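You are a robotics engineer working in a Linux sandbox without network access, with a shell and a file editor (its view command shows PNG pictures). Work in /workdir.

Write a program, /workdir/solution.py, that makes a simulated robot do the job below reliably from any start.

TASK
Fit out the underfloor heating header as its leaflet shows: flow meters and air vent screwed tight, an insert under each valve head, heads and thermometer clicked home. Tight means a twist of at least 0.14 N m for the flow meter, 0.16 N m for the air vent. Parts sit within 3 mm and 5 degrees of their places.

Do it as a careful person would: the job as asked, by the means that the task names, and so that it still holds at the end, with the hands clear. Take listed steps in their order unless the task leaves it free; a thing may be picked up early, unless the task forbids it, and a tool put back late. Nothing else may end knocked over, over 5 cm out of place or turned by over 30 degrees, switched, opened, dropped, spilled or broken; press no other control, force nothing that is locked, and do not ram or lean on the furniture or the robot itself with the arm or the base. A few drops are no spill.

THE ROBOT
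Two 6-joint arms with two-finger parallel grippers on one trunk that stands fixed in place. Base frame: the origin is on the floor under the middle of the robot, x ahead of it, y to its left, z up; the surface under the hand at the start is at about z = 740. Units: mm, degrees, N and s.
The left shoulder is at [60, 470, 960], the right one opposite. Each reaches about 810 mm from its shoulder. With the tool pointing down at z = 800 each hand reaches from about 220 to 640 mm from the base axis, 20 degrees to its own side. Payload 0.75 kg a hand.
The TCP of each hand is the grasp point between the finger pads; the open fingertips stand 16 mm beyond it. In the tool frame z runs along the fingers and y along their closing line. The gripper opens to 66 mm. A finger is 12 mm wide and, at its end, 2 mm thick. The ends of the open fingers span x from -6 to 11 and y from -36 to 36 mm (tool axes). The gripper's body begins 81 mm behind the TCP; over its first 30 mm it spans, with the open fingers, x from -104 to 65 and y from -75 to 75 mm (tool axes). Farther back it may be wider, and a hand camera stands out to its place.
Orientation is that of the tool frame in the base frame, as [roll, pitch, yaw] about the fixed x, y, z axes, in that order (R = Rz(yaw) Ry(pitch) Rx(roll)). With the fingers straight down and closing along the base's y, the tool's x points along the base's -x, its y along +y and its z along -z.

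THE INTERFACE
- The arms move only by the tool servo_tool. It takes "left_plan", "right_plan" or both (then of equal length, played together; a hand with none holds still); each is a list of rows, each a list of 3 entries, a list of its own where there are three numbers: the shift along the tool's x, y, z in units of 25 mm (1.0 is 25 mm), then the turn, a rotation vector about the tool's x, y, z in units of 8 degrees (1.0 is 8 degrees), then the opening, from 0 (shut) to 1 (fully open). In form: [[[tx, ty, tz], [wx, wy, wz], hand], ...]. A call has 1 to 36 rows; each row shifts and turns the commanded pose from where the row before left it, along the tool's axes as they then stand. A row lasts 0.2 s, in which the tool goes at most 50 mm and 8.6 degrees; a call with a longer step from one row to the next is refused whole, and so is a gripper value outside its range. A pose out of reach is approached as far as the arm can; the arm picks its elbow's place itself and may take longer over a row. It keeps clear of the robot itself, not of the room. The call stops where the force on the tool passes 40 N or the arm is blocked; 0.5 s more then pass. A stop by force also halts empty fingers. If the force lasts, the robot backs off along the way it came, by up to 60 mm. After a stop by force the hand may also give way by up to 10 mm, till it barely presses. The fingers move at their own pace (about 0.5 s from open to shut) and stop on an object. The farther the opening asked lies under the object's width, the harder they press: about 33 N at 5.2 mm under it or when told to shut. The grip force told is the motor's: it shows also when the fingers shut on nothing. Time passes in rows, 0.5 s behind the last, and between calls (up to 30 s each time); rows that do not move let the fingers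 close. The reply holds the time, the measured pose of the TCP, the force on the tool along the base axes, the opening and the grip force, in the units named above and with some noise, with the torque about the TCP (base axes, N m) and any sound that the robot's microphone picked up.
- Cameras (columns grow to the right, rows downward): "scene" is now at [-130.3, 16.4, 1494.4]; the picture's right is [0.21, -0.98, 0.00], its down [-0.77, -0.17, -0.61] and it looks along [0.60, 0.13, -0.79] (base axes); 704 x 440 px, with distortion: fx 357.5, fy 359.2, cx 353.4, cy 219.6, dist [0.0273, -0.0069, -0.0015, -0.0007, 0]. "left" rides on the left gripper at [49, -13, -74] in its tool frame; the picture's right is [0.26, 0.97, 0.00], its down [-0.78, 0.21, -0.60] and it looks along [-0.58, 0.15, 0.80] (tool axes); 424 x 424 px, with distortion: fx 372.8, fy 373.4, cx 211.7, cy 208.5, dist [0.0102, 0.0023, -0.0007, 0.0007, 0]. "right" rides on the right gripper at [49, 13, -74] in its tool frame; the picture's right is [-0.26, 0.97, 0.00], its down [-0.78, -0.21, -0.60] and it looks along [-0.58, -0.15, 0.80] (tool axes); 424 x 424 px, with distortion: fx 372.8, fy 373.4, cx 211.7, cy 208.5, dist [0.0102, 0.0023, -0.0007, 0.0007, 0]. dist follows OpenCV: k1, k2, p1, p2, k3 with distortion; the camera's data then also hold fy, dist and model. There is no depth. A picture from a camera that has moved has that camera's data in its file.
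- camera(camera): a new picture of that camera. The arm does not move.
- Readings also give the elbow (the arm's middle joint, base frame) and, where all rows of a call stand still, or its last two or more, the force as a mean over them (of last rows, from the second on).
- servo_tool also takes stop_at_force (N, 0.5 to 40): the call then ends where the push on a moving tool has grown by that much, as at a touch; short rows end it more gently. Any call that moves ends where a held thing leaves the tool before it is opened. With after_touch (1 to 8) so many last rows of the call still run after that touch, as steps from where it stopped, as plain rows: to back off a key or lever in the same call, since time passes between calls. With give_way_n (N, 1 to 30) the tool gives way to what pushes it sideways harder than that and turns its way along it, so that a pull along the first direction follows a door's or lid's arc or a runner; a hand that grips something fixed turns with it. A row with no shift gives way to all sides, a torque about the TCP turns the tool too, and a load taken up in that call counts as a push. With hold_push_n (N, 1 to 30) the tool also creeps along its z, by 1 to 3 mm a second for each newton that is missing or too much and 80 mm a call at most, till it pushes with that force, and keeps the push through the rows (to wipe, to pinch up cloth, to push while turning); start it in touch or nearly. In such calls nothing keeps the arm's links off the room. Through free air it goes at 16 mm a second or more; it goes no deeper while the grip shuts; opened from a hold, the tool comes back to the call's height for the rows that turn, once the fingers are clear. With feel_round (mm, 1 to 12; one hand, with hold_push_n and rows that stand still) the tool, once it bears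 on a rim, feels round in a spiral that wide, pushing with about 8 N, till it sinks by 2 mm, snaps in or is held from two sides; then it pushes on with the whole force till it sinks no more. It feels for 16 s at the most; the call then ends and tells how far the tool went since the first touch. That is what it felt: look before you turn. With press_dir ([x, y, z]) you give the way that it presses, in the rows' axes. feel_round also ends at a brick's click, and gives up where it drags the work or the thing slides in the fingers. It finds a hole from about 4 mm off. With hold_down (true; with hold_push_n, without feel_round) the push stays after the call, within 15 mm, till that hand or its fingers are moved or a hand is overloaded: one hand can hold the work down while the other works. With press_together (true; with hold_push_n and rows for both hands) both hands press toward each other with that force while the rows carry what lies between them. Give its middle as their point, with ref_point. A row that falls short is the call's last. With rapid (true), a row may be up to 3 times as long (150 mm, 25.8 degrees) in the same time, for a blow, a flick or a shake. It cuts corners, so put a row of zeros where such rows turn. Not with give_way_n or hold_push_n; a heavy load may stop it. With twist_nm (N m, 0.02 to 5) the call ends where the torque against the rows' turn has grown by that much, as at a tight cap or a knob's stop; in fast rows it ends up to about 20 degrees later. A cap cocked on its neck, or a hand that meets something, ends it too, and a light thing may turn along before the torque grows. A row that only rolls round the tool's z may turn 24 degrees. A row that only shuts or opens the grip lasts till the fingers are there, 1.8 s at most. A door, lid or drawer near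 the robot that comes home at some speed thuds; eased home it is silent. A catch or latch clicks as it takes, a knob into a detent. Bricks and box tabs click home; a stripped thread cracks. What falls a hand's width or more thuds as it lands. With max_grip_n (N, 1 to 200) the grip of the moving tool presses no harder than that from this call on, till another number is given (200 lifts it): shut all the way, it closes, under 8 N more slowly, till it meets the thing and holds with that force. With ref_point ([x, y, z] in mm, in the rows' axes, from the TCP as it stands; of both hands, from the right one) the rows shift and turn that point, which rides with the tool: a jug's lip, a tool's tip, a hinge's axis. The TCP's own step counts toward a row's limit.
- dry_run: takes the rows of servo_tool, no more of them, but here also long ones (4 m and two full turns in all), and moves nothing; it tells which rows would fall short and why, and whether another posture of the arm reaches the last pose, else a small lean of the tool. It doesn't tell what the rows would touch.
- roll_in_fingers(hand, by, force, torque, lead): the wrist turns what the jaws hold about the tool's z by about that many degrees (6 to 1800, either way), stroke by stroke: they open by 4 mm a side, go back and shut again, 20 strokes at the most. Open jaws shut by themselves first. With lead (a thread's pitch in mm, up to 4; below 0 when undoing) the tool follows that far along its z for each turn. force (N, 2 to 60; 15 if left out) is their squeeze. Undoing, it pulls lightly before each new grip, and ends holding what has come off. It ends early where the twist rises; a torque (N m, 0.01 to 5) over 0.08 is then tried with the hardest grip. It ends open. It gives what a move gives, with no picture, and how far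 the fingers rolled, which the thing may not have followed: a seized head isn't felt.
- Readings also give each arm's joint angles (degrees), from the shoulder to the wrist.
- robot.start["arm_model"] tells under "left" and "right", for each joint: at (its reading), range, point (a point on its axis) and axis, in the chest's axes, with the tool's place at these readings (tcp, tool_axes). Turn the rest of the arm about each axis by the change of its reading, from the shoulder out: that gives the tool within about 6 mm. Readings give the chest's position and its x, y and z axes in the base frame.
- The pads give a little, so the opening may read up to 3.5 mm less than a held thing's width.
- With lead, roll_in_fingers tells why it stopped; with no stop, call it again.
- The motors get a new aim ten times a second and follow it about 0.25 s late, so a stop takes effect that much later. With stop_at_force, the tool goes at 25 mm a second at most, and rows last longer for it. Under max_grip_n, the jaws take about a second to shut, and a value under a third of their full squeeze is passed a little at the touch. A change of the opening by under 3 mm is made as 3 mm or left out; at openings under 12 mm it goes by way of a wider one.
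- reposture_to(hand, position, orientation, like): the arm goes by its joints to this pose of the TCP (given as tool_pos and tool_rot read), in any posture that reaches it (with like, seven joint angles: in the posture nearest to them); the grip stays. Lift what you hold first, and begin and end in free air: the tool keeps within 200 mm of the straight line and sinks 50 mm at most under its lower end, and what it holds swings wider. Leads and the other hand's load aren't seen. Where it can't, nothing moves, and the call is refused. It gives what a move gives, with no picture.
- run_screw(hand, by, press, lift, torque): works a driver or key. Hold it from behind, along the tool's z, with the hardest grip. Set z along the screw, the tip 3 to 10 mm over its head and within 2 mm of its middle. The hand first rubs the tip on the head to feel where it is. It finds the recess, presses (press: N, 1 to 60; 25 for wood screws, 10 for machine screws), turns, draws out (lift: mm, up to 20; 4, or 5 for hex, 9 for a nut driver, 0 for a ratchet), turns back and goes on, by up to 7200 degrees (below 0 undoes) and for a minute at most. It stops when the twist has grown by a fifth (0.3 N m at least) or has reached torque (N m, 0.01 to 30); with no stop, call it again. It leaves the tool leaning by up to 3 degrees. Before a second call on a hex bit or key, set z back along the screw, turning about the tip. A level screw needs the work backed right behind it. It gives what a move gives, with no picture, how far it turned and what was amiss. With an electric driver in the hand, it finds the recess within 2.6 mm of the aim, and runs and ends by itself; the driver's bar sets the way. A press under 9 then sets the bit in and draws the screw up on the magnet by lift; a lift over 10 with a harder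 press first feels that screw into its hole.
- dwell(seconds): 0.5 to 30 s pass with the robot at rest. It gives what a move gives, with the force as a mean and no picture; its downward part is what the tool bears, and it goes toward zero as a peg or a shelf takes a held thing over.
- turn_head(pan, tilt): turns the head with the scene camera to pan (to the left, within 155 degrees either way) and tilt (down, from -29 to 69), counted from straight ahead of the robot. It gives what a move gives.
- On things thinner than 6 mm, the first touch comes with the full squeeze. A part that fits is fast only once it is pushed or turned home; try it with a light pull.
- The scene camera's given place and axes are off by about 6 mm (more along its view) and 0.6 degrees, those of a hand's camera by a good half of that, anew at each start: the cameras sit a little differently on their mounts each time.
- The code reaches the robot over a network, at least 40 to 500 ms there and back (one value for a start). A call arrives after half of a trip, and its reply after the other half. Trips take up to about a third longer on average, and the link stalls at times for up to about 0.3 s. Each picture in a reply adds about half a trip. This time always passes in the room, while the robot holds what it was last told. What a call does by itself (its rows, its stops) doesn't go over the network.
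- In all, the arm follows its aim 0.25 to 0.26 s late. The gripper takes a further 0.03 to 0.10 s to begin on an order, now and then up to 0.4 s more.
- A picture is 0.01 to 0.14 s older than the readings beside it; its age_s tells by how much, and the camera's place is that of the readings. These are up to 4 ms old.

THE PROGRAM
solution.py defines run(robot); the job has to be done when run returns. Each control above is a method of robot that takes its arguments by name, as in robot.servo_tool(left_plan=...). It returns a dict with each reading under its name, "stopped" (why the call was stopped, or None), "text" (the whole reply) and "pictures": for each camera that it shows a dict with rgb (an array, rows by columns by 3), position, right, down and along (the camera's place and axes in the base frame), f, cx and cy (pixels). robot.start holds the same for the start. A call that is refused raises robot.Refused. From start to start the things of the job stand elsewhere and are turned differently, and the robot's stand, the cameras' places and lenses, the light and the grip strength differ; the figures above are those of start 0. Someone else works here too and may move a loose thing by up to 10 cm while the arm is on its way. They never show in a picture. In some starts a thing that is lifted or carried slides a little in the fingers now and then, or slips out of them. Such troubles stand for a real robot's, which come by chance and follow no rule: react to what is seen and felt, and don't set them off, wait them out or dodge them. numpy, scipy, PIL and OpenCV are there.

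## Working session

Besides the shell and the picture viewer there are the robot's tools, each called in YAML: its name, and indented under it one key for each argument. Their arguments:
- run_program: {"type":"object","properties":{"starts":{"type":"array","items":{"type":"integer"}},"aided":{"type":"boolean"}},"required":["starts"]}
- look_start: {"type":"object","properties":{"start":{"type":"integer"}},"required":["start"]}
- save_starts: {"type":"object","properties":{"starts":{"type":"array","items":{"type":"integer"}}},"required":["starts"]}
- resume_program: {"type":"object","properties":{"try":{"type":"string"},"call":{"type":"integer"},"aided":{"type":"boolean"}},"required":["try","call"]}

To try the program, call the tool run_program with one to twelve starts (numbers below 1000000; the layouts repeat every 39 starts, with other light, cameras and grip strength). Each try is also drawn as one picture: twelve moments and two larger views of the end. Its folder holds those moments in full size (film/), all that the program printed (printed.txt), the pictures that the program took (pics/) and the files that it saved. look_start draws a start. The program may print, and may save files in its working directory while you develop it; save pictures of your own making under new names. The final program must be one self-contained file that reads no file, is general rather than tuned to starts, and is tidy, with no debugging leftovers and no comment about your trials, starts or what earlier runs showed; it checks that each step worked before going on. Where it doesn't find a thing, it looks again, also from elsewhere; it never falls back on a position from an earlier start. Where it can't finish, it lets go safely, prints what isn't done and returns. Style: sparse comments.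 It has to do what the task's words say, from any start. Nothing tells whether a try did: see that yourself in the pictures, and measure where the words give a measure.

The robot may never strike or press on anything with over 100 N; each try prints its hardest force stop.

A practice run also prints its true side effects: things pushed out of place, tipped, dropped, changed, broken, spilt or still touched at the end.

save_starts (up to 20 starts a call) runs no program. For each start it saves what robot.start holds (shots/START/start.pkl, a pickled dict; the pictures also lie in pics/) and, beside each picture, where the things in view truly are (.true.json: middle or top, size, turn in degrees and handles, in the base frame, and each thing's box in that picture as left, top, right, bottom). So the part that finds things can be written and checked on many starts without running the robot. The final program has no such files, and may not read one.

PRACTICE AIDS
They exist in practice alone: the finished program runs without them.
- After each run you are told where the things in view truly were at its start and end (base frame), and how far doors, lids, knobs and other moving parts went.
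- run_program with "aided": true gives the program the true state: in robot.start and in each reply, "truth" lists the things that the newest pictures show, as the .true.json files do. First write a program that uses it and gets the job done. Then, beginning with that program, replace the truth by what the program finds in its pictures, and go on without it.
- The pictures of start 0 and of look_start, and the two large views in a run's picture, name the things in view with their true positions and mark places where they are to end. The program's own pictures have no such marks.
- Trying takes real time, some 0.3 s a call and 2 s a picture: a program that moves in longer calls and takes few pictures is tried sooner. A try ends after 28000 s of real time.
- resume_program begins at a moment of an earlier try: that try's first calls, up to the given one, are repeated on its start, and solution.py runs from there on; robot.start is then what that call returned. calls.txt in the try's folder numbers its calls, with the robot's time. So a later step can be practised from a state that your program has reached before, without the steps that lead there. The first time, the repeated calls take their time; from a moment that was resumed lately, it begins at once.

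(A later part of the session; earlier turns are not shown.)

```bash
cd /workdir && ls && wc -l src/*.py solution.py && cat tmp/x_drop.py && ls runs | tail -20
```

```text
build.py
pics
runs
shots
solution.py
src
start0
tmp
   185 src/a_geom.py
   166 src/b_solids.py
   125 src/c_things.py
   187 src/d_sight.py
   390 src/e_arm.py
   110 src/f_calib.py
   163 src/g_find.py
   238 src/h_plan.py
   191 src/i_site.py
   182 src/j_carry.py
   350 src/k_job.py
  2400 solution.py
  4687 total
def run(robot):
    import re
    m=re.search(r'start(\d+)',os.getcwd()); number=int(m.group(1)) if m else int(abs(robot.start['left_tool_pos'][0])*10)
    rng=np.random.default_rng(number); dropping=(number<80 or 200<=number<300) if m else True
    play=Arm.play; bring=Carry.bring; armed=[None]
    def bring2(self,T):
        far=norm(self.tool(T)[:3,3]-self.arm.T[:3,3])>60
        armed[0]=self if dropping and far and rng.random()<0.42 else None
        try: bring(self,T)
        finally: armed[0]=None
    def play2(self,Q,*a,**k):
        carry,armed[0]=armed[0],None
        if not carry: return play(self,Q,*a,**k)
        tap=self.robot; f=tap._r.servo_tool
        def cut(**kw):
            del tap.__dict__['servo_tool']
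            rows=kw[self.name+'_plan']; n=int(rng.integers(1,len(rows)))
            kw[self.name+'_plan']=rows[:n]+[[r[0],r[1],(self.width+7)/66] for r in rows[n:n+1]]
            tap.servo_tool(**kw)
            r=tap.servo_tool(**{self.name+'_plan':[[[0,0,0],[0,0,0],0]]}); r['stopped']='the held thing left the tool'
            dbg('DROP',carry.kind.name,r[self.name+'_tool_pos'],n,len(rows))
            r2=tap.reposture_to(hand=self.name,position=r[self.name+'_tool_pos'],orientation=r[self.name+'_tool_rot'],like=r[self.name+'_joint angles']); r2['stopped']=r['stopped']
            return r2
        tap.servo_tool=cut
        return play(self,Q,*a,**k)
    Arm.play=play2; Carry.bring=bring2
    def body(job,resumed):
        dbg('cwd',os.getcwd(),dropping)
        job.prepare(); job.work(); job.finish()
    dev_run(robot,body)
030_start21
030_start22
030_start23
030_start25
030_start26
030_start27
030_start28
030_start4
031_start30
031_start31
031_start32
031_start33
031_start34
031_start35
031_start36
031_start37
031_start38
031_start39
031_start40
031_start41
```

```bash
cd /workdir && cat src/a_geom.py src/b_solids.py src/c_things.py
```

```text
import collections
import contextlib
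import copy
import functools
import itertools

import cv2
import numpy as np
from scipy.optimize import least_squares, nnls
from scipy.spatial import ConvexHull
from scipy.spatial.transform import Rotation

EX, EY, EZ = np.eye(3)
norm = np.linalg.norm


class Trouble(Exception):
    """A step did not work."""


class Missing(Trouble):
    """A part is nowhere to be had."""


# ---------------------------------------------------------------- geometry

def unit(v):
    v = np.asarray(v, float)
    return v / np.maximum(norm(v, axis=-1, keepdims=True), 1e-12)


def turn(v):
    return Rotation.from_rotvec(np.radians(v).reshape(-1, 3)).as_matrix().reshape(np.shape(v) + (3,))


def turn_of(R):
    return np.degrees(Rotation.from_matrix(R).as_rotvec())


def about(axis, deg):
    return turn(np.asarray(deg, float)[..., None] * axis)


def wrap(deg):
    return (deg + 180.0) % 360.0 - 180.0


def angle(a, b):
    return np.degrees(np.arccos(np.clip(np.sum(unit(a) * unit(b), -1), -1, 1)))


def heading(deg):
    a = np.radians(deg)
    return np.stack([np.cos(a), np.sin(a), 0 * a], -1)


def bearing(v):
    return np.degrees(np.arctan2(v[..., 1], v[..., 0]))


def pose(R=None, p=(0, 0, 0)):
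    R, p = np.eye(3) if R is None else np.asarray(R), np.asarray(p, float)
    T = np.zeros(np.broadcast_shapes(R.shape[:-2], p.shape[:-1]) + (4, 4))
    T[..., :3, :3], T[..., :3, 3], T[..., 3, 3] = R, p, 1
    return T


def inv(T):
    R = np.swapaxes(T[..., :3, :3], -1, -2)
    return pose(R, -(R @ T[..., :3, 3:])[..., 0])


def rigid(T):
    """The pose, rid of rounding errors."""
    u, _, v = np.linalg.svd(T[:3, :3])
    return pose(u @ v, T[:3, 3])


def apply(T, P):
    return P @ np.swapaxes(T[..., :3, :3], -1, -2) + (T[..., None, :3, 3] if T.ndim > 2 else T[:3, 3])


def twist(x):
    return pose(turn(x[3:6]), x[:3])


def twist_of(T):
    return np.r_[T[:3, 3], turn_of(T[:3, :3])]


def shifted(T, d):
    return pose(T[..., :3, :3], T[..., :3, 3] + d)


def spun(T, deg):
    return T @ pose(about(EZ, deg))


def swing_to(a, b):
    """The shortest turn that takes direction a to direction b."""
    n = np.cross(a, b)
    if norm(n) < 1e-6:
        n = np.cross(a, [0.3, 0.5, 0.8])
    return turn(unit(n) * angle(a, b))


def along(p, axis):
    return pose(swing_to(EZ, axis), p)


def blend(A, B, f):
    f = np.asarray(f, float)[..., None]
    return pose(A[:3, :3] @ turn(f * turn_of(A[:3, :3].T @ B[:3, :3])), A[:3, 3] + f * (B[:3, 3] - A[:3, 3]))


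def grid(*ranges):
    return np.stack(np.meshgrid(*ranges, indexing="ij"), -1).reshape(-1, len(ranges))


def span(reach, step):
    return np.arange(-reach, reach + step / 2, step)


# ---------------------------------------------------------------- kinematics

JOINTS = [0, 1, 3, 4, 5, 6]


class Chain:
    """Yaw, shoulder, elbow and a roll-pitch-roll wrist; all angles in degrees."""

    def __init__(self, model, chest):
        at, point = np.array(model["at"])[JOINTS], np.array(model["point"])[JOINTS]
        self.limits = np.array(model["range"])[JOINTS]
        self.sign = np.sign(model["axis"][0][2])
        self.shoulder = point[1] + np.round(chest, -1)
        self.upper, self.fore = norm(point[2] - point[1]), norm(point[4] - point[2])
        self.hand = norm(model["tcp"] - point[4])
        upper = point[2] - point[1]
        self.crook = np.degrees(np.arctan2(upper @ heading(self.sign * at[0]), upper[2])) - at[1]

    def frames(self, q):
        q = np.asarray(q, float)
        base = about(EZ, self.sign * q[..., 0])
        elbow = self.shoulder + self.upper * (base @ about(EY, q[..., 1] + self.crook))[..., 2]
        fore = base @ about(EY, q[..., 1] + q[..., 2])
        wrist = elbow + self.fore * fore[..., 2]
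        rolled = fore @ about(EZ, self.sign * q[..., 3])
        R = rolled @ about(EY, q[..., 4]) @ about(EZ, self.sign * q[..., 5])
        return pose(R, wrist + self.hand * R[..., 2]), base, elbow, wrist, rolled

    def forward(self, q):
        return self.frames(q)[0]

    def jacobian(self, q):
        """Shift (mm) and turn (degrees) of the tool for one degree of each joint."""
        T, base, elbow, wrist, rolled = self.frames(q)
        s = self.sign
        axes = np.array([s * EZ, base[:, 1], base[:, 1], s * rolled[:, 2], rolled[:, 1], s * T[:3, 2]])
        points = np.array([self.shoulder, self.shoulder, elbow, wrist, wrist, wrist])
        return np.vstack([np.radians(np.cross(axes, T[:3, 3] - points)).T, axes.T])

    def load(self, q):
        """A rough measure of the weight that each joint bears."""
        T, base, elbow, wrist, rolled = self.frames(q)
        z = T[..., :3, 2]
        e, w, h = (np.sum((p - self.shoulder) * base[..., 0], -1) for p in (elbow, wrist, wrist + 80 * z))
        tip = [-np.cross(axis, z)[..., 2] for axis in (self.sign * rolled[..., 2], rolled[..., 1])]
        return np.stack([0 * e, (h + 0.4 * w + 0.8 * e) / 1000, (h + 0.4 * w - 1.4 * e) / 500, *tip, 0 * e], -1)

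    def inverse(self, T):
        """Joint angles with the elbow up and the wrist bent down; NaN out of reach."""
        R = T[..., :3, :3]
        w = T[..., :3, 3] - self.hand * R[..., 2] - self.shoulder
        d, a, b = norm(w, axis=-1), self.upper, self.fore
        with np.errstate(invalid="ignore"):
            bend = np.degrees(np.arccos((d * d - a * a - b * b) / (2 * a * b)))
            lift = np.degrees(np.arccos((d * d + a * a - b * b) / (2 * a * d)))
        slope = np.degrees(np.arccos(w[..., 2] / d)) - np.nan_to_num(lift)
        W = np.swapaxes(about(EZ, bearing(w)) @ about(EY, slope + np.nan_to_num(bend)), -1, -2) @ R
        roll = np.degrees(np.arctan2(W[..., 1, 2], W[..., 0, 2]))
        spin = np.degrees(np.arctan2(W[..., 2, 1], -W[..., 2, 0]))
        pitch = np.degrees(np.arccos(np.clip(W[..., 2, 2], -1, 1)))
        s = self.sign
        return np.stack([s * bearing(w), slope - self.crook, bend + self.crook, s * roll, pitch, s * spin], -1)
# ---------------------------------------------------------------- solids

TABLE, BRASS, BORE, STEEL, RED, BLUE, WOOD, WHITE, GREY, BLACK, GLASS, PAPER, HAND, MAT, OTHER = range(15)


class Round:
    """A cone or cylinder about the z axis of `at`; `bore` is (diameter, chamfer, material) of a hole in its top."""

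    def __init__(self, stuff, z0, z1, d0, d1=None, at=None, bore=None, rims=(0, 1)):
        self.z, self.r = np.array([z0, z1], float), np.array([d0, d0 if d1 is None else d1]) / 2
        self.stuff = np.array([stuff, stuff, bore[2] if bore else stuff])
        self.at = np.eye(4) if at is None else at
        self.back = inv(self.at)
        self.slope = (self.r[1] - self.r[0]) / (z1 - z0)
        self.middle = apply(self.at, EZ * self.z.mean())
        self.size = np.hypot(self.r.max(), (z1 - z0) / 2)
        self.mouth = [(z1, bore[0] / 2 + bore[1]), (z1 - bore[1], bore[0] / 2)] if bore else []
        self.rings = [(self.z[k], self.r[k]) for k in rims] + self.mouth

    def radius(self, z):
        return self.r[0] + self.slope * (z - self.z[0])

    def entry(self, eye, rays):
        o, d = apply(self.back, eye), rays @ self.at[:3, :3]

        def disc(z, r):
            t = (z - o[2]) / d[:, 2]
            return t, norm(o[:2] + t[:, None] * d[:, :2], axis=1) <= r

        r, k = self.radius(o[2]), self.slope * d[:, 2]
        a, b = d[:, 0] ** 2 + d[:, 1] ** 2 - k * k, d[:, :2] @ o[:2] - r * k
        with np.errstate(all="ignore"):
            side = (-b - np.sqrt(b * b - a * (o[:2] @ o[:2] - r * r))) / a
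            z = o[2] + side * d[:, 2]
            end = (d[:, 2] < 0).astype(int)
            cap, on = disc(self.z[end], self.r[end])
            depth, face = np.where(on, cap, np.where((z >= self.z[0]) & (z <= self.z[1]), side, np.inf)), on.astype(int)
            if self.mouth:
                on &= (end == 1) & disc(*self.mouth[0])[1]
                deep, through = disc(*self.mouth[1])
                depth[on], face[on] = deep[on], 1 + through[on]
        return depth, face

    def distance(self, P):
        P = apply(self.back, P)
        z = P[..., 2]
        out = np.hypot(P[..., 0], P[..., 1]) - self.radius(np.clip(z, *self.z))
        over = np.maximum(self.z[0] - z, z - self.z[1])
        return np.where((out > 0) & (over > 0), np.hypot(out, over), np.maximum(out, over))

    def edges(self, eye, step):
        o, P, D = apply(self.back, eye), [], []
        for z, r in self.rings:
            n = 2 * int(np.pi * r / step + 2)
            h = heading(np.arange(n) * 360 / n)
            P.append(r * h + z * EZ)
            D.append(np.cross(EZ, h))
        c = self.radius(o[2]) / max(norm(o[:2]), 1e-6)
        n = int((self.z[1] - self.z[0]) / step + 0.6)
        if abs(c) < 1 and n:
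            z = self.z[0] + (np.arange(n) + 0.5) / n * (self.z[1] - self.z[0])
            for h in heading(bearing(o) + np.degrees(np.arccos(c)) * np.array([1, -1])):
                P.append(self.radius(z)[:, None] * h + z[:, None] * EZ)
                D.append(np.tile(EZ + self.slope * h, (n, 1)))
        return apply(self.at, np.vstack(P)), np.vstack(D) @ self.at[:3, :3].T


class Vague(Round):
    """Stands in for a piece that is only roughly round; it shows no edges."""

    def edges(self, eye, step):
        return np.zeros((2, 0, 3))


class Facets:
    """The convex hull of some corners."""

    def __init__(self, stuff, corners):
        self.corners = np.array(corners, float)
        planes = ConvexHull(self.corners).equations
        self.planes = planes[np.unique(np.round(planes, 4) + 0.0, axis=0, return_index=True)[1]]
        self.stuff = np.full(len(self.planes), stuff)
        on = (np.abs(self.corners @ self.planes[:, :3].T + self.planes[:, 3]) < 1e-3).astype(int)
        self.lines = self.corners[np.argwhere(np.triu(on @ on.T >= 2, 1))]
        self.middle = self.corners.mean(0)
        self.size = norm(self.corners - self.middle, axis=1).max()

    def entry(self, eye, rays):
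        rate = rays @ self.planes[:, :3].T + 1e-12
        t = -(self.planes[:, :3] @ eye + self.planes[:, 3]) / rate
        near = np.where(rate < 0, t, -np.inf)
        hit = near.max(1) < np.where(rate > 0, t, np.inf).min(1)
        return np.where(hit, near.max(1), np.inf), near.argmax(1)

    def distance(self, P):
        return (P @ self.planes[:, :3].T + self.planes[:, 3]).max(-1)

    def edges(self, eye, step):
        P, D = [], []
        for a, b in self.lines:
            n = int(norm(b - a) / step + 0.6)
            P.append(a + (np.arange(n)[:, None] + 0.5) / max(n, 1) * (b - a))
            D.append(np.tile(b - a, (n, 1)))
        return np.vstack(P), unit(np.vstack(D))


def box(stuff, xs, ys, zs):
    return Facets(stuff, list(itertools.product(xs, ys, zs)))


def nut(stuff, z0, z1, across, at):
    ring = across / 2 * heading(np.arange(6) * 60.0)
    return Facets(stuff, apply(at, np.vstack([ring + z0 * EZ, ring + z1 * EZ])))


def rod(stuff, z0, z1, d, low=0.0, high=0.0, at=None, bore=None):
    """The pieces of a cylinder whose ends are bevelled by `low` and `high`."""
    pieces = [Round(stuff, z0 + low, z1 - high, d, at=at)]
    if low:
        pieces.append(Round(stuff, z0, z0 + low, d - 2 * low, d, at, rims=[0]))
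    if high:
        pieces.append(Round(stuff, z1 - high, z1, d, d - 2 * high, at, bore, rims=[1]))
    return pieces


class Body:
    """Pieces that stand at a pose."""

    def __init__(self, pieces, T=None):
        self.pieces, self.T = pieces, np.eye(4) if T is None else T


def gaps(P, bodies, cap=30.0):
    """Distance of each point to the nearest body, up to `cap`."""
    flat = P.reshape(-1, 3)
    gap = np.full(len(flat), cap)
    for body in bodies:
        middles, sizes = np.array([p.middle for p in body.pieces]), np.array([p.size for p in body.pieces])
        middle = middles.mean(0)
        reach = (norm(middles - middle, axis=1) + sizes).max() + cap
        middle = apply(body.T, middle)
        i = np.flatnonzero(np.abs(flat[:, 1] - middle[1]) < reach)
        i = i[np.square(flat[i] - middle).sum(1) < reach ** 2]
        local = apply(inv(body.T), flat[i])
        for piece in body.pieces if len(i) else ():
            j = np.flatnonzero(np.square(local - piece.middle).sum(1) < (piece.size + cap) ** 2)
            gap[i[j]] = np.minimum(gap[i[j]], piece.distance(local[j]))
    return gap.reshape(P.shape[:-1])


def cast(bodies, eye, rays):
    """Depth, material, face and body that each ray meets first."""
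    depth = np.full(len(rays), np.inf)
    stuff, face, owner = np.full(len(rays), OTHER), np.full(len(rays), -1), np.full(len(rays), -1)
    for k, body in enumerate(bodies):
        o, d = apply(inv(body.T), eye), rays @ body.T[:3, :3]
        for j, piece in enumerate(body.pieces):
            to = piece.middle - o
            room = to @ to - piece.size ** 2
            i = np.flatnonzero(d @ to > (np.sqrt(room) if room > 0 else -np.inf))
            if len(i):
                t, f = piece.entry(o, d[i])
                first = (t > 0) & (t < depth[i])
                i = i[first]
                depth[i], stuff[i], face[i], owner[i] = t[first], piece.stuff[f[first]], f[first] + 100 * j + 100000 * k, k
    return depth, stuff, face, owner
# ---------------------------------------------------------------- the things of the job

TOP = 740.0
RIM, FLOW_X, RETURN_X = 82.0, 42.0, -42.0
LOOPS_Y, END_Y = (85.0, 30.0, -25.0), -95.0


def header_pieces():
    """The header, from the middle of its board on the table; x away from the robot."""
    pieces = [box(WOOD, (-85.2, 85.2), (-149.9, 149.9), (0, 12)),
              box(RED, (-2.5, 10.5), (-5, 65), (12, 12.4)), box(BLUE, (-80.5, -69.4), (-130, -60), (12, 12.4)),
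              box(STEEL, (-66, 66), (105, 121), (12, 33.8)), box(STEEL, (-66, 66), (-68, -52), (12, 33.8))]
    for x, band, mouths in ((FLOW_X, RED, [(23.8, 14.8)] * 3 + [(21.8, 11.1)]),
                            (RETURN_X, BLUE, [(28.1, 17)] * 3 + [(18, 9.3)])):
        bar = along([x, 0, 45], EY)
        pieces += [Round(STEEL, -121.8, 124.8, 34, at=bar), Round(band, 104, 123, 34.4, at=bar),
                   nut(BRASS, 124.8, 145.9, 41.1, bar), nut(BRASS, -131.7, -121.8, 35.6, bar)]
        for y, (outer, inner) in zip(LOOPS_Y + (END_Y,), mouths):
            pieces += rod(BRASS, 53, RIM, outer, 0, 1.2, pose(None, [x, y, 0]), (inner, 1.18, BORE))
        for y in LOOPS_Y:
            outlet = along([x, y, 45], np.sign(x) * EX)
            pieces += [nut(BRASS, 14.6, 23.9, 23.6, outlet), Round(BRASS, 23.9, 36, 17, at=outlet)]
    return pieces + [Round(BRASS, 60.3, 69.8, 35.9, at=pose(None, [RETURN_X, y, 0])) for y in LOOPS_Y]


HEADER = header_pieces()
LEAFLET = [Facets(PAPER, [(x, y, z) for x, z in ((116, 0), (268, 265), (312, 265), (312, 0)) for y in (-210, 210)])]
BENCH = [box(TABLE, (-250, 310), (-800, 800), (-30, 0))]
NEIGHBOURS = [box(OTHER, (-130, 40), (505, 800), (0, 35)), box(OTHER, (35, 110), (505, 620), (0, 85)),
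              box(OTHER, (-130, 420), (610, 900), (0, 190)), box(OTHER, (-100, 30), (-800, -495), (0, 30)),
              box(OTHER, (-100, 110), (-900, -660), (0, 190)), box(OTHER, (310, 340), (-800, 800), (0, 58)),
              Facets(OTHER, apply(pose(None, [0, -738, 0]), LEAFLET[0].corners))]
STAND = [box(OTHER, (0, 193), (-700, 700), (600, 843))]
BLOCKS = [[box(WOOD, (-55, 55), (-80, 80), (0, 20))], [box(WOOD, (-25, 25), (-62.5, 62.5), (0, 22))]]


class Kind:
    """A turned part; z runs from its lower end to its top.

    A grip is (z, diameter), the best one first; `rests` are the tilts at which it lies still on a table.
    A part that is pushed home has a `face`: the height of the ring to press on, and the opening that meets it."""

    def __init__(self, name, pieces, grips, rests, seated, x, ys, face=None):
        self.name, self.pieces, self.grips, self.rests, self.face = name, pieces, grips, rests, face
        self.thread = 0.0 if face else 4.5
        self.places = [np.array([x, y, seated]) for y in ys]
        self.length = max(p.middle[2] + np.ptp(p.z) / 2 for p in pieces)
        self.width = 2 * max(p.r.max() for p in pieces)
        self.middle = grips[0][0] * EZ
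        self.skin = np.vstack([apply(p.at, r * heading(np.arange(0, 360, 30.0)) + z * EZ)
                               for p in pieces if np.ptp(p.z) > 1 for z, r in zip(p.z, p.r)])
        self.sides = self.side_views()

    def side_views(self):
        """Points, their materials and the area that show from each 10 degrees between above and below."""
        views = []
        for R in about(EY, np.arange(0, 181, 10.0)):
            rays = unit(grid(span(50, 1.3), span(22, 1.3), [-400]) @ R.T)
            eye = self.middle + 400 * R[:, 2]
            depth, stuff, _, _ = cast([Body(self.pieces)], eye, rays)
            image = stuff.reshape(len(span(50, 1.3)), -1).astype(np.uint8)
            even = cv2.morphologyEx(image, cv2.MORPH_GRADIENT, np.ones((3, 3))).ravel() == 0
            hits = np.flatnonzero(np.isfinite(depth) & even)
            i = hits[np.linspace(0, len(hits) - 1, 64).astype(int)]
            views.append((eye + depth[i, None] * rays[i] - self.middle, stuff[i], np.isfinite(depth).sum() * 1.3 ** 2))
        return [np.array(x) for x in zip(*views)]

    def resting(self, tilt, yaw=0.0, spot=(0, 0, 0)):
        """Its pose when it lies with its middle over a spot."""
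        R = about(EY, tilt)
        lift = -((self.skin - self.middle) @ R[2]).min()
        return pose(about(EZ, yaw), spot) @ pose(R, lift * EZ - R @ self.middle)


METER = Kind("flow meter",
             rod(BRASS, 0, 14, 13.4, 1.15) + rod(RED, 14, 36, 26, 0.8, 0.8) + rod(GLASS, 36, 72, 15, 0, 2)
             + [Round(BLACK, z - 0.35, z + 0.35, 15.2) for z in 42.3 + 6 * np.arange(5)],
             [(25, 26), (29, 26), (52, 15)], [90], 68, FLOW_X, LOOPS_Y)
VENT = Kind("air vent",
            rod(BRASS, 0, 14, 9.7, 0.7) + [Vague(BRASS, 14, 22, 21)] + rod(BRASS, 22, 62.3, 31.9, 2, 1)
            + rod(BLACK, 62.3, 71, 9.9, 0, 0.6),
            [(40, 32), (33, 32), (50, 32)], [90], 68, FLOW_X, [END_Y])
INSERT = Kind("valve insert",
              rod(BRASS, 0, 18, 15.6, 1.15) + [Round(BLACK, 5, 7.1, 15.75)] + rod(BRASS, 18, 28, 22, 0.8, 0.8)
              + rod(STEEL, 28, 35.8, 3.5),
              [(23, 22), (25, 22)], [0, 80], 64, RETURN_X, LOOPS_Y, (28, 10))
HEAD = Kind("valve head",
            [Round(WHITE, -46.8, -0.2, 40, at=pose(about(EX, 180)), bore=(30, 0.1, GREY)), Round(GREY, 3, 9, 40.2),
             Round(WHITE, 46.8, 50, 40, 33.4, rims=[1])] + rod(BLUE, 50, 53.8, 17.5, 0, 1),
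            [(28, 40), (36, 40)], [90, 0, 180], 70, RETURN_X, LOOPS_Y, (50, 24))
THERMOMETER = Kind("thermometer",
                   rod(STEEL, 0, 15.7, 8.3) + rod(BLACK, 15.7, 29.9, 40, 0.6, 1.7)
                   + [Round(WHITE, 29.8, 30, 36.6, rims=[1]), Round(BLACK, 30, 30.02, 3.5, rims=[1])],
                   [(22, 40), (24, 40)], [0, 43, 90, 180], 66, RETURN_X, [END_Y], (30, 20))
TRIANGLE = Facets(BLUE, [(x, y, z) for x, y in ((6.7, 0), (14.6, 5), (14.6, -5)) for z in (29, 30.02)])
KINDS = [METER, VENT, INSERT, HEAD, THERMOMETER]


class Part(Body):
    """`misses` counts the near looks that did not show it; `barred` holds ways to it that failed, with a cost."""

    def __init__(self, kind, T):
        super().__init__(kind.pieces, T)
        self.kind, self.quality, self.views = kind, 1.0, ()
        self.misses, self.moves, self.barred = 0, 0, []

    @property
    def middle(self):
        return apply(self.T, self.kind.middle)

    @property
    def axis(self):
        return self.T[:3, 2]

    @property
    def foot(self):
        return self.T[:3, 3]


def fingers(opening, back=-34.8, grow=0.0):
    """Both fingers in the tool frame, from their tips to z = back."""
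    tip = np.array([(x, y, 16.2 + grow) for x in (-2.4 - grow, 7.5 + grow) for y in (-grow, 1.8 + grow)])
    root = np.array([(x, y, -34.8) for x in (-20.6 - grow, 17.7 + grow) for y in (5.0 - grow, 24.4 + grow)])
    corners = np.vstack([tip, tip + (root - tip) * (16.2 - back) / 51]) + [0, opening / 2, 0]
    return [Facets(HAND, corners * [1, s, 1]) for s in (1, -1)]
```

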